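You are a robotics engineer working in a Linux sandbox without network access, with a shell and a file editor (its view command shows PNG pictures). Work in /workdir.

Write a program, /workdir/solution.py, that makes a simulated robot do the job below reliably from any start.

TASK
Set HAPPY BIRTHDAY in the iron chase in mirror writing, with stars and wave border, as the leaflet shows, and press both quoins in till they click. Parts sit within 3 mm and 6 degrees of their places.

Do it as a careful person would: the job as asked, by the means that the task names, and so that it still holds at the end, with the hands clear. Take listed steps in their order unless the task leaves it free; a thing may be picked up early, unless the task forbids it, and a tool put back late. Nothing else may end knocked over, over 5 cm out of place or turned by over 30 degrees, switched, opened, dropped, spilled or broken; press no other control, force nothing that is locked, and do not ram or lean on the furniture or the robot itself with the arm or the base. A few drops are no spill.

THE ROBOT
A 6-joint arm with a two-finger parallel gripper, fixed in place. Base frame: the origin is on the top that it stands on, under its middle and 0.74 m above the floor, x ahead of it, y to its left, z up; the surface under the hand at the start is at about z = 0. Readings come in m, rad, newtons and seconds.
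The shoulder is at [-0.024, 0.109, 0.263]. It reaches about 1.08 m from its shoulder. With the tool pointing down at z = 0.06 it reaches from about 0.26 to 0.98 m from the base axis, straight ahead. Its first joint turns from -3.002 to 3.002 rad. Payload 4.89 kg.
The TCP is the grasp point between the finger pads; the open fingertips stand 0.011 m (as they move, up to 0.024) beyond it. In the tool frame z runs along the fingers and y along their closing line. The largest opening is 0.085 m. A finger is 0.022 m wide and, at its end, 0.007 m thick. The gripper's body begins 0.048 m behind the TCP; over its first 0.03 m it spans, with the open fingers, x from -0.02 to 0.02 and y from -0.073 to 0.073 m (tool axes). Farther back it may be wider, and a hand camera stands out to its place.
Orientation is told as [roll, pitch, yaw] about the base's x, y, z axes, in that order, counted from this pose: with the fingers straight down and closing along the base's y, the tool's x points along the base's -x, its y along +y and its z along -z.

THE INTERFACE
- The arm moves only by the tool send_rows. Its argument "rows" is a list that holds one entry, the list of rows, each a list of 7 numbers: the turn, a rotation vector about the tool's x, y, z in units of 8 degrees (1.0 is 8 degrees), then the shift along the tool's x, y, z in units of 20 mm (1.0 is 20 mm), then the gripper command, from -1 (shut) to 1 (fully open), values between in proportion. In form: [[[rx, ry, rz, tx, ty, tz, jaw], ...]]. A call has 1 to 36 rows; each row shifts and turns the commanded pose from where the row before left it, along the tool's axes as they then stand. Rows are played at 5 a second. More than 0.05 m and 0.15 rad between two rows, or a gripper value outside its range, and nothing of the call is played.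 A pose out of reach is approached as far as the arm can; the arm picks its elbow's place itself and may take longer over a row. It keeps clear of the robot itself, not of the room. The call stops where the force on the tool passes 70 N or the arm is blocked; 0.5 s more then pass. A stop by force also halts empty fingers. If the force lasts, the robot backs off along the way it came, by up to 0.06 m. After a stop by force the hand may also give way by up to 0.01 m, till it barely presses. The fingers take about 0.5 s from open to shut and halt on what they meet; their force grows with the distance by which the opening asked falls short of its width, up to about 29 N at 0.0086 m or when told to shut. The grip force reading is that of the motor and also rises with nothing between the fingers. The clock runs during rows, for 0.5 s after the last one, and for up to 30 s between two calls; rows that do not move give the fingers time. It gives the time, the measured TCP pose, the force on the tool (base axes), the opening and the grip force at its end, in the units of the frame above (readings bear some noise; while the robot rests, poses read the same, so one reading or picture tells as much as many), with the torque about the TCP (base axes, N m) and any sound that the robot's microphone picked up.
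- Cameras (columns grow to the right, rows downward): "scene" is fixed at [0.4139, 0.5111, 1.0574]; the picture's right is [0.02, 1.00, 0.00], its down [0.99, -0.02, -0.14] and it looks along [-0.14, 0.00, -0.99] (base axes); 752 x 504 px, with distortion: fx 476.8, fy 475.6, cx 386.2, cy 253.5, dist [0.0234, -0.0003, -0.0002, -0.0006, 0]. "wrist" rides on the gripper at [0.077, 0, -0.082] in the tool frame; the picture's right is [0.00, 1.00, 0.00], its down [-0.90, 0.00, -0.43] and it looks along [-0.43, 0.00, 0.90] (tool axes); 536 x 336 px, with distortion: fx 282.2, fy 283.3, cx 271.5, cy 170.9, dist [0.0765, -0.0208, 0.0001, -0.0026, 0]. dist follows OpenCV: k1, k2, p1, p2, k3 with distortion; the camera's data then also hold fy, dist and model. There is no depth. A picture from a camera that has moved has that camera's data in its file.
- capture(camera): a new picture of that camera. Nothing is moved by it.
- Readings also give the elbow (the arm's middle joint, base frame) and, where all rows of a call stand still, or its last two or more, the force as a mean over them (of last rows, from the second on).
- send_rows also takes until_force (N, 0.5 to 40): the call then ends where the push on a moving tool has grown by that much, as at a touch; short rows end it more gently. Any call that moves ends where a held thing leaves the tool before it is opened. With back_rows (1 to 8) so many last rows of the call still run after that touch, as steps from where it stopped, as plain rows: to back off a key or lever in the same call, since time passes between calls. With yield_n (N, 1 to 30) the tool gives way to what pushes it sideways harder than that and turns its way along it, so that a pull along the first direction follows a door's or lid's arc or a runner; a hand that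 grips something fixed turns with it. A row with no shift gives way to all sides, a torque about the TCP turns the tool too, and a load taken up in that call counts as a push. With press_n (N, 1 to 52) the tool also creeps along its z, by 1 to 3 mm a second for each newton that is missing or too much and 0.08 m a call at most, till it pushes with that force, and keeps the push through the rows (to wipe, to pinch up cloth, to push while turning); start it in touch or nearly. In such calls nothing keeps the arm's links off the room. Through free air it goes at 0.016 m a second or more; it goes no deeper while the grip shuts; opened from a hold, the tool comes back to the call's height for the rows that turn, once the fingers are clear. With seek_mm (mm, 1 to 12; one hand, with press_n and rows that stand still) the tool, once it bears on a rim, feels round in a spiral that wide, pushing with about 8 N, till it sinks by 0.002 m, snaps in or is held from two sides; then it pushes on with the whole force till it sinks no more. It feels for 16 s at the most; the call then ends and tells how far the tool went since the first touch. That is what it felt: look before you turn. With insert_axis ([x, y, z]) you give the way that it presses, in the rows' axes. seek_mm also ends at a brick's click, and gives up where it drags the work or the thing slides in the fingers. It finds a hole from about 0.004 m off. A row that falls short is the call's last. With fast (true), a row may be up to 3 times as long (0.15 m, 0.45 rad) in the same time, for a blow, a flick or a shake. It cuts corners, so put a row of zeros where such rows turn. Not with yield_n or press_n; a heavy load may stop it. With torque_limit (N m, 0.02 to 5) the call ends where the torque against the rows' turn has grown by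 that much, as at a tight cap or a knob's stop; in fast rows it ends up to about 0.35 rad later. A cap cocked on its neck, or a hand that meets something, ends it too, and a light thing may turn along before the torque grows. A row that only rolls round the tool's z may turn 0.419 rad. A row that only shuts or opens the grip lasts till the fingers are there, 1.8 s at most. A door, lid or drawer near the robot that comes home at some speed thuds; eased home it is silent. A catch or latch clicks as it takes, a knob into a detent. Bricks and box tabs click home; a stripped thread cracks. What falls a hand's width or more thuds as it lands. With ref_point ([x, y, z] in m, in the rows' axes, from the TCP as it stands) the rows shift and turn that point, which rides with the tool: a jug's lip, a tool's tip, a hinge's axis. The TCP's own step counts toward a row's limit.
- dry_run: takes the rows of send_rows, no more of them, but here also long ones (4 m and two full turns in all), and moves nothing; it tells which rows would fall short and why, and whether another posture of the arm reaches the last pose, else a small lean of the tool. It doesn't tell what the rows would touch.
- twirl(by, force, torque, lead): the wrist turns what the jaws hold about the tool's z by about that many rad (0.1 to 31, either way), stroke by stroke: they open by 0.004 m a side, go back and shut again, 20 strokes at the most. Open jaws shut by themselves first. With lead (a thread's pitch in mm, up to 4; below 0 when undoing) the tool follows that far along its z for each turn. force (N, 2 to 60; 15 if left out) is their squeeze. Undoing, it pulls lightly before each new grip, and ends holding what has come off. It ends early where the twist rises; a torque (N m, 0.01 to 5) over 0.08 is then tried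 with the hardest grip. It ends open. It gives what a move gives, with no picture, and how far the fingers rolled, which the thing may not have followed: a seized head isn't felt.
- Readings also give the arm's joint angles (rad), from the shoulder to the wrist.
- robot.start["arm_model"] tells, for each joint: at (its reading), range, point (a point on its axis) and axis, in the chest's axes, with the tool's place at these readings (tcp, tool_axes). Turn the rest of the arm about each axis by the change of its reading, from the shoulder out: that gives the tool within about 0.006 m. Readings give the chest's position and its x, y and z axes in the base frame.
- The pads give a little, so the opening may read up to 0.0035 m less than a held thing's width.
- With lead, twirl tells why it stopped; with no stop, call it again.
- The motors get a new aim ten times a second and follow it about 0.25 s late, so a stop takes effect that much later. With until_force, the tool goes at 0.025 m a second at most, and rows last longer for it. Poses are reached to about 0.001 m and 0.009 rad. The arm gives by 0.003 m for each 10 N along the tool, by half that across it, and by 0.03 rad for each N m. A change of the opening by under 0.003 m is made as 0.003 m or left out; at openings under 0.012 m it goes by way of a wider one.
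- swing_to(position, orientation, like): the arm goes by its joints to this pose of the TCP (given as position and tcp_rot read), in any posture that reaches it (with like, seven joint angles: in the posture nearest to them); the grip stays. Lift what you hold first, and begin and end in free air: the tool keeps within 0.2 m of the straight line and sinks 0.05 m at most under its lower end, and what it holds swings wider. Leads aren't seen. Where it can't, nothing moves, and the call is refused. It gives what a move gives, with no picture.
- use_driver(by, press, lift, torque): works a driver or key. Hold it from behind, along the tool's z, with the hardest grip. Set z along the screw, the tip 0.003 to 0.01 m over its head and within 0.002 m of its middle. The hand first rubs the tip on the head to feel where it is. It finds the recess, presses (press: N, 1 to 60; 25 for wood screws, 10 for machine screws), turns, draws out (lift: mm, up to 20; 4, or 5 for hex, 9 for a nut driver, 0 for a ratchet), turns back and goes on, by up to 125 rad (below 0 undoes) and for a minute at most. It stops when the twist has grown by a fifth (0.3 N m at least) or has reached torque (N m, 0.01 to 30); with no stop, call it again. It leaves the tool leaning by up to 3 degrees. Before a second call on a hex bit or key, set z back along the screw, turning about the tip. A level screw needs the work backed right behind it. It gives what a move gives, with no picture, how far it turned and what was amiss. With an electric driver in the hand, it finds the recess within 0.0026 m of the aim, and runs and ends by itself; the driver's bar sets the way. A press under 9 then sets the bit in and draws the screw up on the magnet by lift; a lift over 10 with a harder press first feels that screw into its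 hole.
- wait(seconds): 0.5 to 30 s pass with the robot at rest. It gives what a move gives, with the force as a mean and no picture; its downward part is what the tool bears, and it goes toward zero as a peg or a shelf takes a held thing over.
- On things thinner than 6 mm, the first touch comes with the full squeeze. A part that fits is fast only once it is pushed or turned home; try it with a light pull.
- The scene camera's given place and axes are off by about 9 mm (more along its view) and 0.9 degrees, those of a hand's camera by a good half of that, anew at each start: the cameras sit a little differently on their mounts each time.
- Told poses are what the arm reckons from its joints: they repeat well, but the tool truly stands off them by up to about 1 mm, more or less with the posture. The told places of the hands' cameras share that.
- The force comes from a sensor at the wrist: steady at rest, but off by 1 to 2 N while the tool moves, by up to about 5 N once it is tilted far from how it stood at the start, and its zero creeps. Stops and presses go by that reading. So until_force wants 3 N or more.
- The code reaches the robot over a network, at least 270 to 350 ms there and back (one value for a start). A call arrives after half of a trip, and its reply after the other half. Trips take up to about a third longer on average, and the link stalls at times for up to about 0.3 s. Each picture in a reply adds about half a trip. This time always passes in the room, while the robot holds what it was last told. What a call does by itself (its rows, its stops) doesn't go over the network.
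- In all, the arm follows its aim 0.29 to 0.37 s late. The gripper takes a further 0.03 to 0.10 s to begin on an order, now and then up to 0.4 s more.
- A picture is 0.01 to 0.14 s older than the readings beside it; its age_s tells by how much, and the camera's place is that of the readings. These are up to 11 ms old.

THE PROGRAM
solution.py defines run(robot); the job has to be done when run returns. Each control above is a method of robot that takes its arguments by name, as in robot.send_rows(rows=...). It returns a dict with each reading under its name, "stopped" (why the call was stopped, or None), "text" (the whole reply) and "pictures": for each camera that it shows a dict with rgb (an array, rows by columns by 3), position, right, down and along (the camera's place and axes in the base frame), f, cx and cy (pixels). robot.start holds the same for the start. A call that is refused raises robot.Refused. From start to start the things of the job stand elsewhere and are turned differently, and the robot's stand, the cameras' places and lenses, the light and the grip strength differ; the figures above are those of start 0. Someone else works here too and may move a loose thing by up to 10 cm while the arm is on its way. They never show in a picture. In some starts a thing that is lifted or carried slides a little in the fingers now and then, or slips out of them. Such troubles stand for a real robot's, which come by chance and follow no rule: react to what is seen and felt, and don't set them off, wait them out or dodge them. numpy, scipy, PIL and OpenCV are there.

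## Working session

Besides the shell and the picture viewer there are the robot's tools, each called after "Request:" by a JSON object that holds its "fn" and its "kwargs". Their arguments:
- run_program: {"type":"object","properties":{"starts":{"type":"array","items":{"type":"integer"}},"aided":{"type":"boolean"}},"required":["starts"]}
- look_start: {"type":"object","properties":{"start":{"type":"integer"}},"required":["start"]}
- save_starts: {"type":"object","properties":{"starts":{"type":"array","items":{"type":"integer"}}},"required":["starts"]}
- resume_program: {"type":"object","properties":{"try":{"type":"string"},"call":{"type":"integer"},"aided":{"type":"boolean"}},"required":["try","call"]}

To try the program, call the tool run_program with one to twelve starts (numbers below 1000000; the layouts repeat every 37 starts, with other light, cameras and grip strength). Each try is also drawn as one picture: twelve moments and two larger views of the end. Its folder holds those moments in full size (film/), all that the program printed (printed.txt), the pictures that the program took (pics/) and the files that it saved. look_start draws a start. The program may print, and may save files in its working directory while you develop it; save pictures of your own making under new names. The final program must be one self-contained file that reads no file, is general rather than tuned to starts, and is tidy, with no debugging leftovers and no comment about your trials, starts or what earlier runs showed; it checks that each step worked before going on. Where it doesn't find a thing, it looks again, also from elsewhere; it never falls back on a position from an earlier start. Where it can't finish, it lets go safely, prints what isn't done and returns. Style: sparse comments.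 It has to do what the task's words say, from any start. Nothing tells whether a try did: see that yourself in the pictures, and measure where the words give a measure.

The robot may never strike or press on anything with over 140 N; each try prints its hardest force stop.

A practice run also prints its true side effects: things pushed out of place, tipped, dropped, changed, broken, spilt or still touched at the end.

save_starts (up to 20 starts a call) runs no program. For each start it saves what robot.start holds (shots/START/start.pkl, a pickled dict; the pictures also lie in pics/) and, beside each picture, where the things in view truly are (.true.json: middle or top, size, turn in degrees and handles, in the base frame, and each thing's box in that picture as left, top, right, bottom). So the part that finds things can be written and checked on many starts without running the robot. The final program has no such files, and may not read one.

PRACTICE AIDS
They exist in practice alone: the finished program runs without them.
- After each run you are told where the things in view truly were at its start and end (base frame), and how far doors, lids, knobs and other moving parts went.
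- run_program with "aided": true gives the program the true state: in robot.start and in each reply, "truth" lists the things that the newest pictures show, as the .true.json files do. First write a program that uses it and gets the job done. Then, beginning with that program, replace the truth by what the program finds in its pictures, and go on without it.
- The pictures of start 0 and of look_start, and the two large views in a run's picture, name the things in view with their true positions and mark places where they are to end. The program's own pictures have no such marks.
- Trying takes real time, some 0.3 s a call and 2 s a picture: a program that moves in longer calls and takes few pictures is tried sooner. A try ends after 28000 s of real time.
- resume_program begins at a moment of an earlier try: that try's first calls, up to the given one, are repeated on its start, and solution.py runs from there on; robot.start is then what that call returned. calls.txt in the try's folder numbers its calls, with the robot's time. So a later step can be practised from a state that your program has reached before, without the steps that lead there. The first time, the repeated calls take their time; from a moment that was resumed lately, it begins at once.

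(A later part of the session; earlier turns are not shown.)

```bash
cd /workdir; cat src/c_view.py src/d_bench.py
```

```text
class Optics:
    """What is learnt about the wrist camera: its error on the mount and its colour cast."""

    def __init__(self):
        self.error = np.eye(4)
        self.bench, self.board, self.board_green, self.iron_green = 0.0, 0.6, 0.0, 0.0


class View:
    """A picture with its camera and its colour maps."""

    def __init__(self, picture, optics, hand=None):
        self.optics = optics
        axes = Rotation.from_matrix(np.c_[picture["right"], picture["down"], picture["along"]])
        self.told = pose(axes.as_matrix(), picture["position"])
        self.focal = np.array([picture["f"], picture.get("fy", picture["f"])])
        self.centre = np.array([picture["cx"], picture["cy"]])
        self.lens = np.array(picture.get("dist", np.zeros(5)), float)
        self.rgb = picture["rgb"]
        logs = np.log(self.smoothed() + 5)
        self.hue = logs[..., 0] - logs[..., 2]
        self.green = logs[..., 1] - (logs[..., 0] + logs[..., 2]) / 2
        self.light = logs[..., :2].mean(-1)
        self.free = np.zeros(self.hue.shape, np.uint8)
        self.free[3:-3, 3:-3] = 1
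        if hand is not None:
            self.hide(*hand)

    def smoothed(self):
        return cv2.GaussianBlur(self.rgb.astype(np.float32), (0, 0), 0.7)

    @property
    def camera(self):
        return self.told @ self.optics.error

    @cached_property
    def warmth(self):
        """Ink is below 0, the bench 0, the board 1, type wood about 2 and brass above 3."""
        return (self.hue - self.optics.bench) / (self.optics.board - self.optics.bench)

    @cached_property
    def ink(self):
        return -np.clip(self.warmth, -1.2, 1.8)

    @cached_property
    def lettering(self):
        """Marks ink in such a way that a letter's slits show, whether they are lit or in deep shadow."""
        red, _, blue = cv2.split(self.smoothed())
        return blue - red * np.exp(0.3 * self.optics.bench - 1.3 * self.optics.board)

    @cached_property
    def solid(self):
        """Marks wood and brass; linear in the colours, so that its steps lie on the edges whatever the shading."""
        red, green, blue = cv2.split(self.smoothed())
        excess = (red + green) / 2 - np.exp(1.1 * self.optics.board) * blue
        peak = cv2.GaussianBlur(cv2.dilate(cv2.GaussianBlur(excess, (0, 0), 1), np.ones((9, 9))), (0, 0), 2)
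        return np.clip(excess / np.maximum(peak, cv2.GaussianBlur(0.3 * red + 1, (0, 0), 3)), -0.8, 1)

    def hide(self, tool, opening, load=()):
        """Marks the pixels that the fingers and their load cover."""
        half, tip = opening / 2, fingertip(opening)
        shapes = [(load[:, None, :3] + corners([0.004] * 3)).reshape(-1, 3)] if len(load) else []
        for side in (1, -1):
            pad = lattice((-0.012, 0.012), (side * (half - 0.001), side * (half + 0.009)), (tip + 0.001, tip - 0.04))
            root = lattice((-0.021, 0.021), (side * (half - 0.002), side * (half + 0.04)), (tip - 0.036, tip - 0.05))
            shapes += [pad, root]
        for points in shapes:
            outline = cv2.convexHull(self.project(apply(tool, points), 3).astype(np.int32))
            cv2.fillConvexPoly(self.free, outline, 0)

    def project(self, P, limit=1.3):
        X = apply(inv(self.camera), P)
        xy = X[..., :2] / np.maximum(X[..., 2:], 1e-3)
        x, y = xy[..., 0], xy[..., 1]
        r = np.minimum(x * x + y * y, 1.7)
        k1, k2, p1, p2, k3 = self.lens
        gain = 1 + r * (k1 + r * (k2 + r * k3))
        x, y = np.clip(x, -limit, limit), np.clip(y, -limit, limit)
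        bent = np.stack([x * gain + 2 * p1 * x * y + p2 * (r + 2 * x * x),
                         y * gain + 2 * p2 * x * y + p1 * (r + 2 * y * y)], -1)
        return bent * self.focal + self.centre

    @staticmethod
    def pick(image, uv):
        flat = np.reshape(uv, (-1, 2))
        return map_coordinates(image, flat.T[::-1], np.float32, order=1).reshape(uv.shape[:-1])

    def sees(self, P, boxes=()):
        """Which points are in the picture, and behind neither the fingers nor one of the boxes."""
        seen = self.pick(self.free, self.project(P)) > 0.99
        for T, half in boxes:
            eye = apply(inv(T), self.camera[:3, 3])
            ray = apply(inv(T), P) - eye + 1e-12
            a, b = (-half - eye) / ray, (half - eye) / ray
            enter, leave = np.minimum(a, b).max(-1), np.maximum(a, b).min(-1)
            seen &= (enter > leave) | (enter > 1) | (leave < 0)
        return seen

    def match(self, image, P, tangent, outward, reach, signed=True):
        """Seeks a falling step across each edge point: offset (px), strength, and px per metre of motion."""
        camera = self.camera
        ray = P - camera[:3, 3]
        across = unit(np.cross(tangent, ray))
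        across *= np.sign((across * outward).sum(1))[:, None]
        uv = self.project(P)
        along = unit(self.project(P + 1e-4 * tangent) - uv)
        normal = along[:, ::-1] * (1, -1)
        gain = ((self.project(P + 1e-4 * across) - uv) * normal).sum(1, keepdims=True) / 1e-4
        normal *= np.sign(gain)
        steps = np.arange(-2 * np.ceil(reach) - 4, 2 * np.ceil(reach) + 5) / 2
        spots = uv[:, None] + steps[:, None] * normal[:, None]
        profile = sum(self.pick(image, spots + s * along[:, None]) for s in (-1, 0, 1)) / 3
        slope = -2 * gaussian_filter1d(profile, 1.2, order=1, mode="nearest")
        clear = minimum_filter1d(self.pick(self.free, spots), 9) > 0.99
        slope = (slope if signed else np.abs(slope)) * clear
        best = (slope * np.exp(-0.7 * (steps / reach) ** 2))[:, 3:-3].argmax(1) + 3
        a, b, c = (slope[np.arange(len(P)), best + k] for k in (-1, 0, 1))
        offset = steps[best] + np.clip((c - a) / np.maximum(2 * b - a - c, 1e-6) / 4, -0.5, 0.5)
        return offset, np.maximum(b, 0), across * np.abs(gain)


class Outline:
    """Points on the edges of a model, each with the two faces that meet there."""

    def __init__(self, edges, spacing, creases=np.inf):
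        rows, self.creases = [], creases
        for start, end, outward, face, other in edges:
            d = np.subtract(end, start)
            n = round(norm(d) / spacing)
            rows += [(start + d * (i + 0.5) / n, unit(d), outward, face, other) for i in range(n)]
        self.rows = np.array(rows, float)

    @classmethod
    def of_prism(cls, profile, length, spacing):
        """The silhouette edges of an anticlockwise (x, z) profile drawn out along y."""
        V = np.insert(np.array(profile, float), 1, 0, axis=1)
        normals = unit(np.cross(EY, np.roll(V, -1, 0) - V))
        edges, end = [], EY * length / 2
        for i, (a, b) in enumerate(zip(V, np.roll(V, -1, 0))):
            edges.append((a - end, a + end, normals[i] + normals[i - 1], normals[i], normals[i - 1]))
            edges += [(a + s * end, b + s * end, normals[i] + s * EY, normals[i], s * EY) for s in (1, -1)]
        return cls(edges, spacing)

    @classmethod
    def of_box(cls, half, spacing):
        return cls.of_prism(rectangle(-half[0], half[0], -half[2], half[2]), 2 * half[1], spacing)

    @classmethod
    def of_figures(cls, figures, height, spacing, sunk=False):
        """The outlines of figures, flat or sunk into a top, that have their inside on the left."""
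        edges = []
        for figure in figures:
            V = np.c_[figure, np.full(len(figure), height)]
            for a, b in zip(V, np.roll(V, -1, 0)):
                outward = unit(np.cross(b - a, EZ))
                edges.append((a, b, outward, EZ, -outward * sunk))
        return cls(edges, spacing, 0.35)

    def visible(self, T, view, boxes=()):
        P, directions = apply(T, self.rows[:, 0]), self.rows[:, 1:] @ T[:3, :3].T
        facing = (directions[:, 2:] * unit(view.camera[:3, 3] - P)[:, None]).sum(-1)
        flat = ~self.rows[:, 4].any(1)
        keep = np.where(flat, facing[:, 0] > 0.3, (facing.prod(1) < 0) | (facing.min(1) > self.creases))
        keep &= view.sees(P, boxes)
        return P[keep], directions[keep, 0], directions[keep, 1]


def rectangle(x0, x1, y0, y1):
    return np.array([(x0, y0), (x1, y0), (x1, y1), (x0, y1)], float)


def edge_terms(view, image, outline, T, reach, faint, boxes=(), signed=True):
    """Offsets, weights and their slopes for a twist of the body about its middle and of the camera."""
    P, tangent, outward = outline.visible(T, view, boxes)
    if not len(P):
        return np.zeros(0), np.zeros(0), np.zeros((0, 12))
    offset, strength, g = view.match(image, P, tangent, outward, reach, signed)
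    weight = np.minimum(strength / faint, 1) ** 2 / (1 + (offset / (0.5 + 0.35 * reach)) ** 2) ** 2
    R, eye = view.camera[:3, :3], view.camera[:3, 3]
    return offset, weight, np.c_[np.cross(P - T[:3, 3], g), g, -np.cross(P - eye, g) @ R, -g @ R]


def unbiased(offset, weight, J):
    """Blur makes a closed outline look a little fat or thin; this takes that part out of its terms."""
    share = weight / (weight.sum() + 2)
    return offset - share @ offset, weight, J - share @ J


def nudged(T, x):
    return pose(twist(x)[:3, :3] @ T[:3, :3], T[:3, 3] + x[3:])


def departure(T, start):
    """The nudge that takes start to T."""
    return np.r_[Rotation.from_matrix(T[:3, :3] @ start[:3, :3].T).as_rotvec(), T[:3, 3] - start[:3, 3]]


def normal_equations(terms, slack=0.4 * MM):
    """One picture's least squares; its camera, in the last three columns, may be off by about slack."""
    offset, weight, J = (np.concatenate(column) for column in zip(*terms))
    H, b = J.T @ (J * weight[:, None]), J.T @ (weight * offset)
    K = H[:, -3:] @ inv(H[-3:, -3:] + np.eye(3) / slack ** 2)
    return H - K @ H[-3:], b - K @ b[-3:]


def mosaic(views, name, P, boxes=()):
    """What each view's map of that name shows at the points; NaN where it does not see them."""
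    return np.array([np.where(v.sees(P, boxes), v.pick(getattr(v, name), v.project(P)), np.nan) for v in views])


def mean_seen(stack):
    return np.nansum(stack, 0) / np.maximum(np.isfinite(stack).sum(0), 1)


class Body:
    """A rigid thing's pose, with the pictures that show it and the number and share of edge points found in them."""

    LOOSE = (0.3, 0.3, 0.3, 0.01, 0.01, 0.01)
    FLAT = (1e-5, 1e-5, 0.3, 0.02, 0.02, 1e-6)

    def __init__(self, T, half, views=()):
        self.pose, self.half, self.views = T, half, list(views)
        self.flat, self.support, self.edges = False, 0.0, 0.0

    @property
    def place(self):
        return self.pose[:3, 3]

    @property
    def box(self):
        return self.pose, self.half

    def terms(self, view, reach, boxes):
        raise NotImplementedError

    def fit(self, reaches, spread=None, axes=np.eye(3), boxes=()):
        """Draws the model onto the edges; spread tells how far it may turn about and shift along the axes."""
        root = np.kron(np.eye(2), axes) / (spread or (self.FLAT if self.flat else self.LOOSE))
        start, stiffness = self.pose, root @ root.T
        for reach in reaches:
            H, b, weights = stiffness, -stiffness @ departure(self.pose, start), np.zeros(0)
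            for view in self.views:
                terms = self.terms(view, reach, boxes)
                dH, db = normal_equations(terms, 0.4 * MM if len(self.views) > 1 else 1e-6)
                H, b, weights = H + dH[:6, :6], b + db[:6], np.r_[weights, terms[-1][1]]
            self.pose = nudged(self.pose, np.linalg.solve(H, b))
            self.support, self.edges = weights.sum(), weights.sum() / max(len(weights), 25)
        return self


def calibrate(views, optics, bodies, reaches):
    """Fits the bodies and the camera's mount together."""
    spread = [s for body in bodies for s in (body.FLAT if body.flat else body.LOOSE)] + [0.01] * 3 + [0.005] * 3
    stiffness, n = 1 / np.square(spread), 6 * len(bodies)
    for reach in reaches:
        H, b = np.diag(stiffness), -stiffness * np.r_[np.zeros(n), untwist(optics.error)]
        for view in views:
            terms = []
            for k, body in enumerate(bodies):
                if view in body.views:
                    for offset, weight, J in body.terms(view, reach, [other.box for other in bodies[k + 1:k + 2]]):
                        terms.append((offset, weight, np.c_[np.kron(np.eye(len(bodies))[k], J[:, :6]), J[:, 6:]]))
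            dH, db = normal_equations(terms)
            H, b = H + dH / max(reach / 4, 1) ** 2, b + db / max(reach / 4, 1) ** 2
        x = np.linalg.solve(H, b)
        optics.error = optics.error @ twist(x[n:])
        for body, nudge in zip(bodies, x.reshape(-1, 6)):
            body.pose = nudged(body.pose, nudge)


CHANNELS = [rectangle(-78.5, 78.5, *span) * MM for span in ((27.4, 62.3), (-24.4, 10.6), (-59.3, -40.4))]
LABEL = rectangle(-25.2, 25.2, -78.4, -67) * MM
DEPTH = 10.5 * MM
FLOOR = CHASE_HALF[2] - DEPTH


class Board(Body):
    OUTLINE = Outline.of_box(BOARD_HALF, 0.008)

    def __init__(self, T):
        super().__init__(T, BOARD_HALF)
        self.flat = True

    def terms(self, view, reach, boxes):
        return [edge_terms(view, np.clip(view.warmth, -0.2, 1.2), self.OUTLINE, self.pose, reach, 0.15, boxes)]


class Leaflet(Body):
    """y runs up the sheet, which leans back beside the board."""

    OUTLINE = Outline.of_figures([rectangle(-0.21, 0.21, -0.15, 0.15)], 0, 0.008)

    def __init__(self, board, x=0.0, views=()):
        foot = board @ pose(turn(EX, LEAFLET_SLOPE), (x, 0.173, 0.005 - BOARD_HALF[2]))
        super().__init__(foot @ pose(p=(0, 0.15, 0)), np.array([0.21, 0.15, 0]), views)
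        self.flat = True

    def terms(self, view, reach, boxes):
        return [edge_terms(view, view.light, self.OUTLINE, self.pose, reach, 0.08, boxes)]

    @property
    def box(self):
        side, front = (0.003, 0.001) if self.edges > 0.3 else (0.05, 0.003)
        return box(-self.half - (side, 0, 0.1), self.half + (side, 0.005, front), self.pose)


class Chase(Body):
    """x runs along the channels and y away from the foot."""

    OUTLINE = Outline.of_box(CHASE_HALF, 0.004)
    LABEL = Outline.of_figures([LABEL], CHASE_HALF[2], 0.003)
    RIMS = Outline.of_figures(CHANNELS, CHASE_HALF[2], 0.004, sunk=True)

    def __init__(self, T, views):
        super().__init__(T, CHASE_HALF, views)

    def terms(self, view, reach, boxes):
        return [edge_terms(view, view.green, self.LABEL, self.pose, reach, 0.03, boxes),
                edge_terms(view, view.light, self.OUTLINE, self.pose, reach, 0.04, boxes, signed=False),
                edge_terms(view, view.light, self.RIMS, self.pose, reach, 0.04, boxes, signed=False)]

    def ends_seen(self, boxes):
        """The share found of the edges across the channels, which alone fix the place along them."""
        found = np.zeros(0)
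        for view in self.views:
            for _, weight, J in self.terms(view, 2, boxes):
                found = np.r_[found, weight[np.abs(unit(J[:, 3:6]) @ self.pose[:3, 1]) < 0.01]]
        return found.sum() / max(len(found), 10)

    @property
    def bars(self):
        """The floor and the bars round the channels as boxes."""
        x, y, z = CHASE_HALF
        end = CHANNELS[0][:, 0].max()
        edges = np.unique([-y, y, *np.concatenate(CHANNELS)[:, 1]]).reshape(-1, 2)
        spans = [(-x, x, *edge) for edge in edges] + [(-x, -end, -y, y), (end, x, -y, y)]
        return [box(-CHASE_HALF, (x, y, FLOOR), self.pose)] + [
            box((x0, y0, -z), (x1, y1, z), self.pose) for x0, x1, y0, y1 in spans]


def grid(x, y, step):
    xs, ys = np.arange(*x, step), np.arange(*y, step)
    return lattice(xs, ys, (0,)).reshape(len(xs), len(ys), 3)


def pattern_search(layers, step, size, angles):
    """For each angle the best score and cell; layers pair a map with a pattern as a function of x and y."""
    square, found = grid(*[(-size, size + step / 2)] * 2, step), []
    for angle in angles:
        x, y, _ = np.moveaxis(square @ turn(EZ, angle), -1, 0)
        score = sum(cv2.filter2D(np.float32(image), -1, np.float32(pattern(x, y)), borderType=cv2.BORDER_CONSTANT)
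                    for image, pattern in layers)
        found.append((score.max(), angle, np.unravel_index(score.argmax(), score.shape)))
    return sorted(found, reverse=True)


def find_board(picture):
    """The board's pose from the scene picture: x points away from the robot, y toward the leaflet."""
    view, step = View(picture, Optics()), 0.006
    P = grid((-0.8, 1.2), (-1.2, 1.2), step) + EZ * 2 * BOARD_HALF[2]
    wood = np.clip((mean_seen(mosaic([view], "hue", P)) - 0.25) / 0.1, 0, 1)

    def pattern(x, y):
        outside = np.maximum(np.abs(x) - BOARD_HALF[0], np.abs(y) - BOARD_HALF[1])
        return np.clip(-outside / step, -1, 1) * (np.abs(outside) < 0.04)

    _, angle, cell = pattern_search([(wood, pattern)], step, 0.48, np.arange(0, 180, 2) * DEG)[0]
    backward = turn(EZ, angle)[:, 0] @ P[cell] < 0
    return pose(turn(EZ, angle + np.pi * backward), P[cell] - EZ * BOARD_HALF[2])


def find_leaflet(views, board):
    fits = [Leaflet(board, x, views).fit((10, 8, 5, 3, 2)) for x in np.arange(-0.06, 0.07, 0.012)]
    best = max(fits, key=lambda fit: fit.support)
    return best if best.edges > 0.3 else Leaflet(board)


def room_boxes(board, leaflet, margin=0.0):
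    """The leaflet, the shelf and the walls."""
    bench = board @ pose(p=-EZ * BOARD_HALF[2])
    boxes = [leaflet.box, box((-2, 0.07, 0.535), (1, 0.5, 0.57), bench),
             box((-2, 0.39, 0), (1, 0.6, 1), bench), box((0.62, -1, 0), (0.8, 1, 1), bench)]
    return [(T, half + margin) for T, half in boxes]


def learn_colours(views, optics, board):
    on_board = apply(board, grid((-0.33, 0.33), (-0.11, 0.11), 0.01))
    on_bench = apply(board, grid((-0.2, 0.45), (-0.3, -0.19), 0.01))
    optics.board = np.nanpercentile(mosaic(views, "hue", on_board), 65)
    optics.board_green = np.nanmedian(mosaic(views, "green", on_board))
    optics.bench = np.nanmedian(mosaic(views, "hue", on_bench))


def find_chase(views, board, boxes=()):
    step = 0.002
    P = apply(board, grid((-0.4, 0.4), (-0.34, 0.16), step) + EZ * (BOARD_HALF[2] + 2 * CHASE_HALF[2]))
    yellow = mean_seen(mosaic(views, "green", P))
    yellow = np.clip((yellow - np.median(yellow)) / 0.15, 0, 1)
    cold = np.clip(2 - 3 * mean_seen(mosaic(views, "warmth", P)), -1, 1)

    def inside(x, y, figure, margin=0.0):
        (x0, y0), (x1, y1) = figure.min(0) - margin, figure.max(0) + margin
        return 1.0 * ((x > x0) & (x < x1) & (y > y0) & (y < y1))

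    def label(x, y):
        return 4 * (3 * inside(x, y, LABEL) - inside(x, y, LABEL, 0.008))

    def iron(x, y):
        return 0.1 * (inside(x, y, corners(CHASE_HALF[:2])) - inside(x, y, LABEL))

    found = pattern_search([(yellow, label), (cold, iron)], step, 0.134, np.arange(0, 360, 3) * DEG)
    fits = []
    for _, angle, cell in found[:5]:
        start = pose(board[:3, :3] @ turn(EZ, angle), P[cell] - EZ * CHASE_HALF[2])
        fits.append(Chase(start, views).fit((8, 8, 6, 4, 3, 2), [0.05] * 3 + [0.01, 0.01, 0.004], boxes=boxes))
    return max(fits, key=lambda fit: fit.edges)
```

```bash
cd /workdir; cat src/e_parts.py | cut -c1-220; 
```

```text
# Width of each block (mm), then the figures of its mirrored face (0.1 mm); holes run clockwise.
FACES = {
    "*": (21, "0,85 -22,23 -89,21 -39,-20 -55,-85 0,-50 55,-85 39,-20 89,21 22,23"),
    "A": (18, "46,146 -46,146 -73,-146 -20,-146 -16,-104 16,-104 20,-146 73,-146", "0,75 12,-53 -12,-53"),
    "B": (17, "67,146 -15,146 -48,130 -62,90 -60,45 -44,17 -62,-10 -68,-60 -60,-115 -25,-146 67,-146",
          "-8,38 -8,98 14,98 14,38", "-9,-96 -9,-14 15,-14 15,-96"),
    "D": (17, "68,146 -20,146 -52,130 -68,90 -68,-90 -52,-130 -20,-146 68,-146", "-13,-96 -13,96 13,96 13,-96"),
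    "E": (15, "56,146 -54,146 -54,88 -2,88 -2,31 -51,31 -51,-25 -2,-25 -2,-92 -56,-92 -56,-146 56,-146"),
    "H": (18, "68,146 13,146 13,44 -13,44 -13,146 -68,146 -68,-146 -13,-146 -13,-20 13,-20 13,-146 68,-146"),
    "I": (12, "25,146 -25,146 -25,-146 25,-146"),
    "N": (18, "69,146 9,146 -8,60 -15,146 -69,146 -69,-146 -12,-146 7,-60 12,-146 69,-146"),
    "P": (19, "68,146 -15,146 -50,128 -67,85 -67,25 -50,-15 -18,-32 15,-32 15,-146 68,-146",
          "-11,23 -11,93 13,93 13,23"),
    "R": (20, "68,146 -20,146 -54,127 -68,85 -66,35 -47,6 -64,-25 -64,-146 -8,-146 -8,-20 11,-20 11,-146 68,-146",
          "-10,42 -10,92 9,92 9,42"),
    "S": (19, "0,150 -45,133 -66,95 -66,64 -14,64 -8,92 10,92 10,62 -55,-5 -68,-50 -62,-110 -35,-143 5,-150 "
              "48,-132 66,-90 66,-36 11,-36 8,-92 -14,-92 -12,-48 52,20 66,70 60,115 35,143"),
    "T": (15, "60,146 -60,146 -60,90 -26,90 -26,-146 26,-146 26,90 60,90"),
    "Y": (20, "69,146 19,146 0,62 -19,146 -69,146 -24,-45 -24,-146 24,-146 24,-45 69,146")}
SYMMETRIC = ("I", "N", "S", "quoin", "wave")
QUOIN_PROFILE = np.array([(-5.5, -11), (5.5, -11), (9, -3.5), (9, 11), (-9, 11), (-9, -3.5)]) * MM
RELIEF = 2 * MM


class Kind:
    """A sort of part, standing upright: x runs along its channel and y across it."""

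    def __init__(self, name, size, figures=(), profile=None):
        self.name, self.half = name, np.array(size) * MM / 2
        x, y, z = self.half
        self.wooden = profile is None
        if self.wooden:
            profile = rectangle(-x, x, -z, z - RELIEF)
        self.flank = profile[profile[:, 0] > x - 1e-6, 1]
        self.blank = Kind(name, size) if figures else self
        self.outline = Outline.of_prism(profile, 2 * y, 0.002 if x < 0.05 else 0.003)
        self.glyph = Outline.of_figures(figures, z, 0.0015) if figures else None
        if figures:
            self.face = grid((0.0008 - x, x - 0.0005), (0.001 - y, y - 0.0007), 0.0008)
            self.face += EZ * z - self.face.mean((0, 1))
            fine = np.zeros(np.array(self.face.shape[:2]) * 8, np.float32)
            spots = [((f - self.face[0, 0, :2]) / 0.0001 + 3.5)[:, ::-1].round().astype(np.int32) for f in figures]
            cv2.fillPoly(fine, spots, 1)
            self.stamp = cv2.resize(cv2.GaussianBlur(fine, (0, 0), 6), None, None, 1 / 8, 1 / 8, cv2.INTER_AREA)


def parse_figure(text):
    return np.array([point.split(",") for point in text.split()], float) * MM / 10


def wave_figure():
    x = np.linspace(-74, 74, 73)
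    lower = np.c_[x, 3.5 * np.sin(x * np.pi * 6 / 74) - 2.1] * MM
    return np.vstack([lower, -lower])


TYPE = {name: Kind(name, (width, 34, 23), [*map(parse_figure, faces)]) for name, (width, *faces) in FACES.items()}
UNREAD = [Kind("?", (width, 34, 23)) for width in (12, 15, 17.5, 20)]
QUOIN = Kind("quoin", (18, 34, 22), profile=QUOIN_PROFILE)
WAVE = Kind("wave", (156, 17, 23), [wave_figure()])
CLUTTER = Kind("clutter", (30, 30, 26))


class Part(Body):
    def __init__(self, kind, T, views=()):
        super().__init__(T, kind.half, views)
        self.kind, self.sure, self.staged = kind, False, False

    def terms(self, view, reach, boxes):
        shape = unbiased(*edge_terms(view, view.solid, self.kind.outline, self.pose, reach, 0.15, boxes))
        if not self.kind.glyph:
            return [shape]
        face = unbiased(*edge_terms(view, view.ink, self.kind.glyph, self.pose, reach, 0.25, boxes))
        return [(shape[0], 0.4 * shape[1], shape[2]), face]

    @property
    def certain(self):
        return self.sure and (self.flat or len(self.views) > 2)

    @property
    def up(self):
        """The part's own axis that points most nearly upward."""
        row = self.pose[2, :3]
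        return np.sign(row) * (np.arange(3) == np.abs(row).argmax())

    @property
    def equal_poses(self):
        """The pose, and the one turned round if the part looks the same in it."""
        return [self.pose, self.pose @ HALF_TURN] if self.kind.name in SYMMETRIC else [self.pose]

    @property
    def facing(self):
        """How squarely the best picture looks at the top face."""
        return max(unit(view.camera[:3, 3] - self.place) @ self.pose[:3, 2] for view in self.views)

    def shown(self):
        """Whether the pictures bear the pose out."""
        if self.kind.glyph and self.facing > 0.55:
            return self.likeness() > 0.75
        return Part(self.kind.blank, self.pose, self.views).fit((2,), [1e-5] * 6).edges > 0.25

    def agreement(self):
        """The share of edges that lie where they should, forgiving each picture a slight shift."""
        singles = [Part(self.kind, self.pose, [view]) for view in self.views]
        return np.mean([part.fit((2, 1.5, 1), [1e-4] * 3 + [5e-4] * 3).edges for part in singles])

    def likeness(self, name="ink", region=np.s_[:, :]):
        """How well the face in the pictures' map of that name matches this kind's."""
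        P, scores = apply(self.pose, self.kind.face[region]), [(0, 1e-6)]
        for view in self.views:
            ray = view.camera[:3, 3] - self.place
            facing, seen = unit(ray) @ self.pose[:3, 2], view.sees(P)
            if facing > 0.45 and seen.sum() > 0.7 * min(seen.size, 1200):
                pair = view.pick(getattr(view, name), view.project(P))[seen], self.kind.stamp[region][seen]
                scores.append((np.prod([unit(a - a.mean()) for a in pair], 0).sum(), (facing / norm(ray)) ** 4))
        return np.average([s for s, _ in scores], weights=[w for _, w in scores])

    def fine_likeness(self):
        return self.likeness("lettering", np.s_[1:-1, 1:-1])

    def inked(self):
        """1 if the pictures show ink on the top face, -1 if they show it bare, else 0."""
        x, y, z = self.half
        P = apply(self.pose, lattice(np.linspace(-x, x, 24)[4:-4], np.linspace(-y, y, 14)[3:-3], (z - 0.001,)))
        shares = []
        for view in self.views if self.kind.wooden else ():
            facing, seen = unit(view.camera[:3, 3] - self.place) @ self.pose[:3, 2], view.sees(P)
            if facing > 0.4 and seen.mean() > 0.6:
                shares.append(np.mean(view.pick(view.warmth, view.project(P))[seen] < 0.8))
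        return np.clip(np.mean(shares) / 0.08 - 1, -1, 1) if shares else 0


def best_views(views, point, boxes, count=5):
    """Near views that show the point, from directions as different as can be."""
    around = point + corners((0.015, 0.015, 0.008))
    rays = {v: v.camera[:3, 3] - point for v in views if v.sees(around).sum() > 6 and v.sees(point[None] + EZ * 0.005, boxes)[0]}
    chosen = []
    while rays and len(chosen) < count:
        def worth(v):
            novelty = min([norm(unit(rays[v]) - unit(c.camera[:3, 3] - point)) for c in chosen] + [0.5])
            return (novelty + 0.15) * unit(rays[v])[2] ** (1 if chosen else 3) / norm(rays[v]) ** 2
        chosen.append(max(rays, key=worth))
        del rays[chosen[-1]]
    return chosen


def read_face(views, T, angles):
    """The block that best matches the pictures near the pose T, turned about its z by one of the angles."""
    guesses = {}
    square = grid((-0.028, 0.0281), (-0.028, 0.0281), 0.0008) + EZ * 0.0115
    for view in sorted(views, key=lambda v: -unit(v.camera[:3, 3] - T[:3, 3]) @ T[:3, 2])[:2]:
        for angle in angles:
            R = T[:3, :3] @ turn(EZ, angle)
            P = square @ R.T + T[:3, 3]
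            image = view.pick(view.ink, view.project(P))
            for kind in TYPE.values():
                scores = cv2.matchTemplate(image, kind.stamp, cv2.TM_CCOEFF_NORMED)
                cell = np.unravel_index(scores.argmax(), scores.shape)
                if scores[cell] > guesses.get((kind, view), (-1,))[0]:
                    guesses[kind, view] = scores[cell], kind, pose(R, P[cell] - R @ kind.face[0, 0])
    guesses = sorted(guesses.values(), key=lambda guess: -guess[0])[:4]
    return proofread(max((Part(kind, T, views).fit((6, 5, 4, 3, 2, 2)) for _, kind, T in guesses), key=Part.likeness))


def proofread(part):
    """Tries every letter, either way round, in the part's place."""
    rivals = [Part(kind, part.pose @ pose(turn(EZ, a)), part.views) for kind in TYPE.values() for a in (0, np.pi)]
    rivals = [rival.fit((3, 2, 2)) for rival in sorted(rivals, key=Part.fine_likeness)[-5:]]
    *others, best = sorted(rivals, key=Part.fine_likeness)
    others = [other.fine_likeness() for other in others if other.kind is not best.kind or other.kind.name not in SYMMETRIC]
    plain = best.likeness() > 0.75 and best.fine_likeness() > max(max(others) + 0.03, 0.8)
    best.sure = plain and (best.facing > 0.8 or len(best.views) > 2)
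    return best
```

```bash
cd /workdir; cat src/f_world.py
```

```text
def resting(kind, R, point, level):
    return pose(R, (*point[:2], level + np.abs(R[2]) @ kind.half))


def heading_of(T):
    return np.arctan2(T[1, 0], T[0, 0])


class Bench:
    """Where everything stands, as the wrist camera finds it."""

    STEP = 0.002

    def __init__(self, arm):
        self.arm, self.optics = arm, Optics()
        self.mount = inv(arm.tool) @ View(arm.robot.start["pictures"]["wrist"], self.optics).told
        self.board = self.chase = None
        self.surveyed = False
        self.views, self.loose, self.placed, self.locked = [], [], {}, set()

    @property
    def parts(self):
        return self.loose + list(self.placed.values())

    def boxes(self, but=None):
        return [part.box for part in self.parts if part is not but]

    def vacant(self, point):
        return all(box_distance(body, point) > 0.003 for body in self.boxes())

    def level(self, P):
        """The height of what lies under the points."""
        height = np.zeros(np.shape(P)[:-1])
        for body in (self.board, self.chase):
            over = (np.abs(apply(inv(body.pose), P)[..., :2]) < body.half[:2]).all(-1)
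            height = np.where(over, body.place[2] + body.half[2], height)
        return height

    def floors(self, point):
        """The heights on which a part at the point may rest."""
        level = float(self.level(point))
        return [level, level - DEPTH] if level > 0.012 else [level]

    def settle(self, part):
        """Lays the part flat on the bench or the board, where the pictures show it nearly so."""
        heights = np.sort(apply(part.pose, corners(part.half))[:, 2])[:4]
        level = self.level(part.place + corners((0.004, 0.004, 0))).max()
        even = np.ptp(self.level(apply(part.pose, corners(part.half + 0.003)))) == 0
        part.flat = np.ptp(heights) < (0.012 if even else 0.006) and abs(heights.mean() - level) < 0.008 and level < 0.012
        if part.flat:
            R = part.pose[:3, :3]
            part.pose = resting(part.kind, align(R @ part.up, EZ) @ R, part.place, level)
            part.fit((5, 3, 2, 2))
        return part

    def traces(self, views, voids):
        """The bench's cells, and how much each looks like a part that is not known yet."""
        P = apply(self.board.pose, grid((-0.52, 0.52), (-0.37, 0.196), self.STEP))
        level = self.level(P)
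        P[..., 2] = level + np.where(level > 0.02, 0.004, 0.011)
        label = box((*LABEL.min(0), 0.009), (*LABEL.max(0), 0.01), self.chase.pose)
        unknown = []
        for view in views:
            mask = np.ones(view.hue.shape, np.float32)
            for T, half in [label, *voids, *self.boxes()]:
                cv2.fillConvexPoly(mask, cv2.convexHull(view.project(apply(T, corners(half + 0.002))).astype(np.int32)), 0)
            unknown.append(view.pick(mask, view.project(P)))
        warmth, green, iron = mosaic(views, "warmth", P, self.arm.STAND), mosaic(views, "green", P, self.arm.STAND), level > 0.02
        bare = (box_distance(self.board.box, P) > 0.008) & (level == 0) | (cv2.erode(np.uint8(iron), np.ones((11, 11))) > 0)
        wood = mean_seen(np.clip((warmth - np.where(bare, 0.55, 1.3)) / 0.5, 0, 1) * unknown)
        blue = np.where(iron, (self.optics.iron_green - 0.08 - green) / 0.08, (np.where(level > 0, 0.55, -0.2) - warmth) / 0.4)
        ink = mean_seen(np.clip(blue, 0, 1) * unknown) * (cv2.dilate(wood, np.ones((7, 7))) > 0.3)
        return P, np.minimum(wood + ink, 1) * (box_distance(self.arm.room[0], P) > -0.006)

    def spots(self, views, voids, bars=True):
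        """Unexplained blobs as (middle, heading of the long side, whether it is a long bar)."""
        if not views:
            return []
        P, trace = self.traces(views, voids)

        def bar(x, y):
            inside = (np.abs(x) < 0.074) & (np.abs(y) < 0.006)
            fringe = (np.abs(x) < 0.095) & (np.abs(y) < 0.025) & ((np.abs(x) > 0.085) | (np.abs(y) > 0.018))
            return inside / inside.sum() - 0.3 * fringe / fringe.sum()

        if bars and not any(part.kind is WAVE for part in self.parts):
            closed = cv2.morphologyEx(np.float32(trace), cv2.MORPH_CLOSE, np.ones((4, 4)))
            score, angle, cell = pattern_search([(closed, bar)], self.STEP, 0.1, np.arange(0, 180, 3) * DEG)[0]
            if score > 0.68:
                return [(P[cell], heading_of(self.board.pose) + angle, True)]
        smooth, found = cv2.GaussianBlur(trace, (0, 0), 3), []
        peaks = np.argwhere((smooth > 0.3) & (smooth == cv2.dilate(smooth, np.ones((11, 11)))))
        for cell in sorted(map(tuple, peaks), key=lambda cell: -smooth[cell]):
            middle = P[cell]
            for _ in range(3):
                near = norm((P - middle)[..., :2], axis=-1) < 0.022
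                middle = np.average(P[near], 0, trace[near] ** 2)
            long = np.linalg.eigh(np.cov(P[near][:, :2].T, aweights=trace[near] ** 2))[1][:, 1]
            found.append((middle, np.arctan2(long[1], long[0]), False))
        return found

    def read_shape(self, kinds, turns, views, point, heading):
        """The kind and turn that fit the silhouettes best, or None."""
        parts = [Part(kind, resting(kind, turn(EZ, heading) @ R, point, level), views).fit((8, 7, 6, 4, 3))
                 for kind in kinds for R in turns for level in self.floors(point)]
        ranking = []
        for part in sorted(parts, key=lambda part: -part.edges - 0.1 * part.inked())[:8]:
            P = apply(self.settle(part.fit((3, 2, 2))).pose, corners(part.half))
            adrift = abs((P[:, 2] - self.level(P)).min()) if not part.flat and self.level(P).max() < 0.012 else 0
            ranking.append((part.agreement() + 0.15 * part.inked() - 25 * max(adrift - 0.002, 0), part))
        score, best = max(ranking, key=lambda entry: entry[0])
        rival = max([s for s, part in ranking if part.pose[:3, 2] @ best.pose[:3, 2] < 0.8] + [0])
        best.sure = len(views) > 2 and score > max(rival + 0.08, 0.35)
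        best.note = sorted([float(round(s, 2)) for s, _ in ranking])[::-1]
        return best if score > 0.2 else None

    def read_wave(self, views, point, heading):
        """The border, by its face if the pictures show that, else by its silhouettes; or None."""
        bar = self.read_shape([WAVE.blank], [turn(EX, a) for a in np.arange(0, 360, 30) * DEG], views, point, heading)
        starts = [resting(WAVE, turn(EZ, heading), point, level) for level in self.floors(point)] + ([bar.pose] if bar else [])
        faces = [Part(WAVE, T @ pose(p=EX * x), views).fit((8, 6, 4, 3, 2, 2)) for T in starts for x in np.arange(-24, 25, 6) * MM]
        faces = [face for face in faces if face.likeness() > 0.75]
        if faces:
            bar = self.settle(max(faces, key=Part.agreement))
            bar.sure = True
            return bar
        if not bar or bar.agreement() < 0.25:
            return None
        bar.kind = WAVE
        return bar.fit((4, 3, 2, 2))

    def identify(self, views, point, heading, long):
        """What the pictures show at the spot, or None."""
        quarter = np.pi / 2
        if not views:
            return None
        if long:
            return self.read_wave(views, point, heading)
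        turns = [turn(EY, k * quarter) for k in range(4)]
        turns += [turn(EZ, k * quarter) @ turn(EX, quarter) for k in range(4)]
        patch = mosaic(views, "green", point + lattice((-0.004, 0, 0.004), (-0.004, 0, 0.004), (0.004,)))
        if (patch > self.optics.board_green + 0.22).sum() > np.isfinite(patch).sum() / 2:
            return self.read_shape([QUOIN], turns, views, point, heading - quarter)
        uprights = [resting(TYPE["I"], np.eye(3), point, level) for level in self.floors(point)]
        part = max((read_face(views, T, np.arange(0, 360, 6) * DEG) for T in uprights), key=Part.likeness)
        if part.likeness() > 0.75:
            return self.settle(part)
        shape = self.read_shape(UNREAD, turns, views, point, heading - quarter)
        if shape and shape.inked() > 0:
            part = read_face(views, shape.pose, np.array([-6, 0, 6, 174, 180, 186]) * DEG)
            if part.sure:
                return self.settle(part)
        return shape

    def snap(self, hidden=()):
        picture = self.arm.robot.capture(camera="wrist")["pictures"]["wrist"]
        return View(picture, self.optics, (self.arm.tool, self.arm.opening, hidden))

    def look(self, point, direction=-EZ, distance=0.15, q6=None):
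        """Pictures the point from about that direction and distance; gives a list of one view, or of none."""
        arm, cameras, cost = self.arm, [], []
        side = unit(np.cross(direction, (0.3, 1, 0.1)))
        rolls = np.array([turn(EZ, a) @ DOWN for a in np.arange(0, 360, 15) * DEG])
        for off, round_about in [(0, 0), *lattice((12, 24, 36, 48), range(0, 360, 45))]:
            ray = turn(direction, round_about * DEG) @ turn(side, off * DEG) @ direction
            for far in (1, 1.2, 1.5):
                cameras += [pose(R, point - ray * distance * far) for R in align(-EZ, ray) @ rolls]
                cost += [off / 8 + 8 * (far - 1)] * len(rolls)
        tools = np.array(cameras) @ inv(self.mount)
        cost += 0.5 * arm.effort(tools) + 2 * tools[:, 2, 2]
        if q6 is not None:
            cost += 3 * np.abs(arm.model.solve(tools)[0][:, 5] - q6)
        cost[arm.clearance(tools, 0.085, self.boxes(), TRAVEL_FLOOR, arm.load) < 0.01] = np.inf
        for k in np.argsort(cost)[:21:10]:
            if np.isfinite(cost[k]):
                try:
                    arm.travel(tools[k], self.boxes(), 0 if len(arm.load) else 0.085)
                except Trouble as trouble:
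                    print("Trying another viewpoint:", trouble)
                    continue
                self.views.append(self.snap(arm.load))
                return self.views[-1:]
        return []

    def sweep(self, lanes):
        for y in lanes:
            stations = apply(self.board.pose, lattice(np.linspace(-0.36, 0.36, 5), (y,), (0,)))
            gaps = norm(stations - self.arm.tool[:3, 3], axis=1)
            for point in stations[::1 if gaps[0] < gaps[-1] else -1]:
                self.look(point, distance=0.25)

    def survey(self):
        """Pictures the whole bench, learns the camera, and finds the board, the chase and the parts."""
        arm, self.views = self.arm, []
        if not self.surveyed:
            self.board = Board(find_board(arm.robot.capture(camera="scene")["pictures"]["scene"]))
            arm.room = room_boxes(self.board.pose, Leaflet(self.board.pose), 0.035)
        self.sweep((-0.25, -0.07))
        self.board.views = self.views
        if not self.surveyed:
            learn_colours(self.views, self.optics, self.board.pose)
            calibrate(self.views, self.optics, [self.board], (40, 40, 40, 30, 30, 20, 20, 12, 12, 8, 8, 5))
            if self.board.fit((4, 3)).edges < 0.3:
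                raise Trouble("the board is not found")
            arm.room = room_boxes(self.board.pose, Leaflet(self.board.pose))
        self.sweep((0.1,))
        for point in apply(self.board.pose, lattice(np.arange(-0.42, 0.45, 0.06), np.arange(-0.32, 0.17, 0.06), (0.01,))):
            around = point + corners((0.025, 0.025, 0))
            free = min(box_distance(body, point) for body in arm.STAND) > 0.03
            if free and not np.any([view.sees(around) for view in self.views], 0).all():
                self.look(point, distance=0.25)
        if self.surveyed:
            self.board.fit((20, 12, 8, 5, 3))
            self.take_stock(self.views)
            return
        self.chase = find_chase(self.views, self.board.pose)
        for q6, distance in ((-2.4, 0.2), (-0.8, 0.27), (0.8, 0.2), (2.4, 0.27)):
            self.look(self.chase.place, distance=distance, q6=q6)
        self.chase = find_chase(self.views, self.board.pose)
        calibrate(self.views, self.optics, [self.board, self.chase], (6, 5, 4, 3, 3, 2, 2))
        if self.chase.fit((2,)).edges < 0.25:
            raise Trouble("the chase is not found")
        self.surveyed = True
        self.optics.iron_green = np.nanmedian(mosaic(self.views, "green", apply(self.chase.pose, grid((-0.09, 0.09), (-0.06, 0.07), 0.005))))
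        arm.room = room_boxes(self.board.pose, find_leaflet(self.views, self.board.pose))
        self.find_parts()
        letters = [part for part in self.loose if part.flat and part.kind.glyph]
        calibrate(self.views, self.optics, [self.board, self.chase, *letters], (3, 3, 2, 2))
        for part in self.loose:
            part.fit((3, 2, 2))

    def search(self, point):
        """Looks afresh at the surroundings of the point and at the chase."""
        self.views = []
        for place in [point] * int(norm((point - self.chase.place)[:2]) > 0.02) + [self.chase.place]:
            for q6 in (-1.5, 1.5):
                self.look(place * (1, 1, 0), distance=0.26, q6=q6)
        self.take_stock(self.views)

    def take_stock(self, views):
        """Drops what the views do not bear out, and adds what is new in them."""
        if not self.follow_chase(views, guesses=[find_chase(views, self.board.pose).pose]):
            raise Trouble("the chase is not found")
        for slot in [slot for slot in self.placed if slot.channel not in self.locked]:
            if self.seated(slot, views) is False and not self.checked_closely(slot):
                self.loose.append(self.placed.pop(slot))
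        for part in list(self.loose):
            near = best_views(views, part.place, self.boxes(part))
            if near and not (part.sure and self.confirm(part, near)):
                self.loose.remove(part)
        self.find_parts()

    def follow_chase(self, views, boxes=(), guesses=()):
        """Refits the chase at its known place, or elsewhere if it fits clearly better; tells whether it is seen."""
        known, fits = self.chase.pose, []
        nudges = [pose(p=(x, y, 0)) for x, y in lattice((-0.008, 0, 0.008), (-0.008, 0, 0.008)) if x or y]
        nudges += [pose(turn(EZ, a * DEG)) for a in (-3, 3)]
        for T in [known, *guesses, *[known @ nudge for nudge in nudges]]:
            hiding = [*boxes, *[part.box for part in self.loose]]
            hiding += [(T @ inv(known) @ part.pose, part.half) for part in self.placed.values()]
            chase = Chase(T, views).fit((8, 6, 4, 3, 2, 2), (0.01, 0.01, 0.03, 0.004, 0.004, 0.002), boxes=hiding)
            ends = chase.ends_seen(hiding)
            merit = chase.edges + ends / 2
            if chase.edges > 0.22 and ends > 0.1 and (T is known or merit > 0.65):
                fits.append((merit + 0.22 * (T is known), chase.pose))
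            if T is known:
                self.last_chase = np.array([chase.edges, ends, 0]) / 10
        if fits:
            T = max(fits, key=lambda fit: fit[0])[1]
            self.last_chase[2] = max(fits, key=lambda fit: fit[0])[0] / 10
            for part in self.placed.values():
                part.pose = T @ inv(known) @ part.pose
            self.chase.pose = T
        return bool(fits)

    def confirm(self, part, views):
        """Refits a loose part, and tells whether it still lies about where it did."""
        if not views:
            return False
        spread = None if part.flat else (0.03, 0.03, 0.1, 0.004, 0.004, 0.001)
        seen = Part(part.kind, part.pose, views)
        seen.flat = part.flat
        seen.fit((8, 6, 4, 3, 2, 2), spread, boxes=self.boxes(part))
        self.last_seen = seen
        if seen.shown():
            part.pose = seen.pose
        return seen.shown()

    def seated(self, slot, views):
        """Whether the slot's part sits in its place; None if the views do not show the place."""
        part, target = self.placed[slot], self.chase.pose @ slot.seat
        views = best_views(views, target[:3, 3] + EZ * 0.008, ())
        if not views:
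            return None
        seen = Part(part.kind, part.pose, views)
        seen.fit((6, 4, 3, 2, 2), (0.03, 0.03, 0.05, 0.003, 0.002, 0.002), target[:3, :3], self.boxes(part) + self.chase.bars)
        miss = untwist(inv(target) @ seen.pose)
        self.last_seen, self.last_miss = seen, miss
        if not seen.shown() or not slot.holds(inv(self.chase.pose) @ seen.pose):
            return False
        part.pose = seen.pose
        return True

    def checked_closely(self, slot):
        """False if new pictures from close above show that the slot's part does not sit in its place."""
        seat, verdicts = self.chase.pose @ slot.seat, []
        for lean in (0, 0.4, -0.4):
            views = self.look(seat[:3, 3], unit(lean * seat[:3, 1] - EZ), 0.17)
            self.follow_chase(views)
            verdicts.append(self.seated(slot, views))
            log("closely", slot.kind.name, verdicts, self.last_seen, self.last_miss)
            if verdicts[-1]:
                return True
        return False not in verdicts

    def misread(self, part, view):
        """Corrects a loose block, and says so, if the view plainly shows another letter or the same one turned round."""
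        if part.kind not in TYPE.values():
            return False
        read = proofread(Part(part.kind, part.pose, [view]))
        turned = read.pose[:3, 1] @ part.pose[:3, 1] < 0 and part.kind.name not in SYMMETRIC
        wrong = read.sure and (read.kind is not part.kind or turned)
        if wrong:
            log("MISREAD", part, read)
            self.loose[self.loose.index(part)] = self.settle(read)
        return wrong

    def reread(self, parts):
        """Studies the parts anew from close by."""
        for part in parts:
            self.loose.remove(part)
            self.loose += filter(None, [self.study(part.place, heading_of(part.pose) + np.pi / 2, False)])

    def find_parts(self):
        voids, bars = [], True
        for _ in range(6):
            spots = self.spots(self.views, voids, bars)
            if not spots:
                break
            while spots:
                spot = spots.pop(np.argmin([norm(point - self.arm.tool[:3, 3]) for point, *_ in spots]))
                if self.vacant(spot[0]):
                    part = self.identify(best_views(self.views, spot[0], self.boxes()), *spot)
                    part = part if part and part.certain else self.study(*spot)
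                    if part and self.vacant(part.place):
                        self.loose.append(part)
                    elif spot[2]:
                        bars = False
                    else:
                        voids.append(box(spot[0] - 0.02, spot[0] + 0.02))

    def study(self, point, heading, long):
        """Looks closely from one side after another till it is plain what lies at the spot; None if nothing does."""
        distance = 0.2 if long else 0.15
        views = self.look(point, distance=distance)
        near = [spot for spot in self.spots(views, (), long) if norm((spot[0] - point)[:2]) < 0.03 + 0.05 * long]
        spots = [spot for spot in near if spot[2] == long and norm((spot[0] - point)[:2]) < 0.03]
        point, heading, _ = min(spots, key=lambda spot: norm(spot[0] - point), default=(point, heading, long))
        part = self.identify(views, point, heading, long)
        if not near and not (part and part.kind.glyph and part.likeness() > 0.75 and self.vacant(part.place)):
            return None
        sides = (0, 180, 90, 270) if part and part.kind is QUOIN else (90, 270, 0, 180)
        for side in sides:
            if part and part.certain:
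                break
            views += self.look(point, unit(turn(EZ, heading + side * DEG) @ EX * 1.1 - EZ), distance)
            part = self.identify(views, point, heading, long)
        return part if part or long else Part(CLUTTER, resting(CLUTTER, np.eye(3), point, float(self.level(point))))
```

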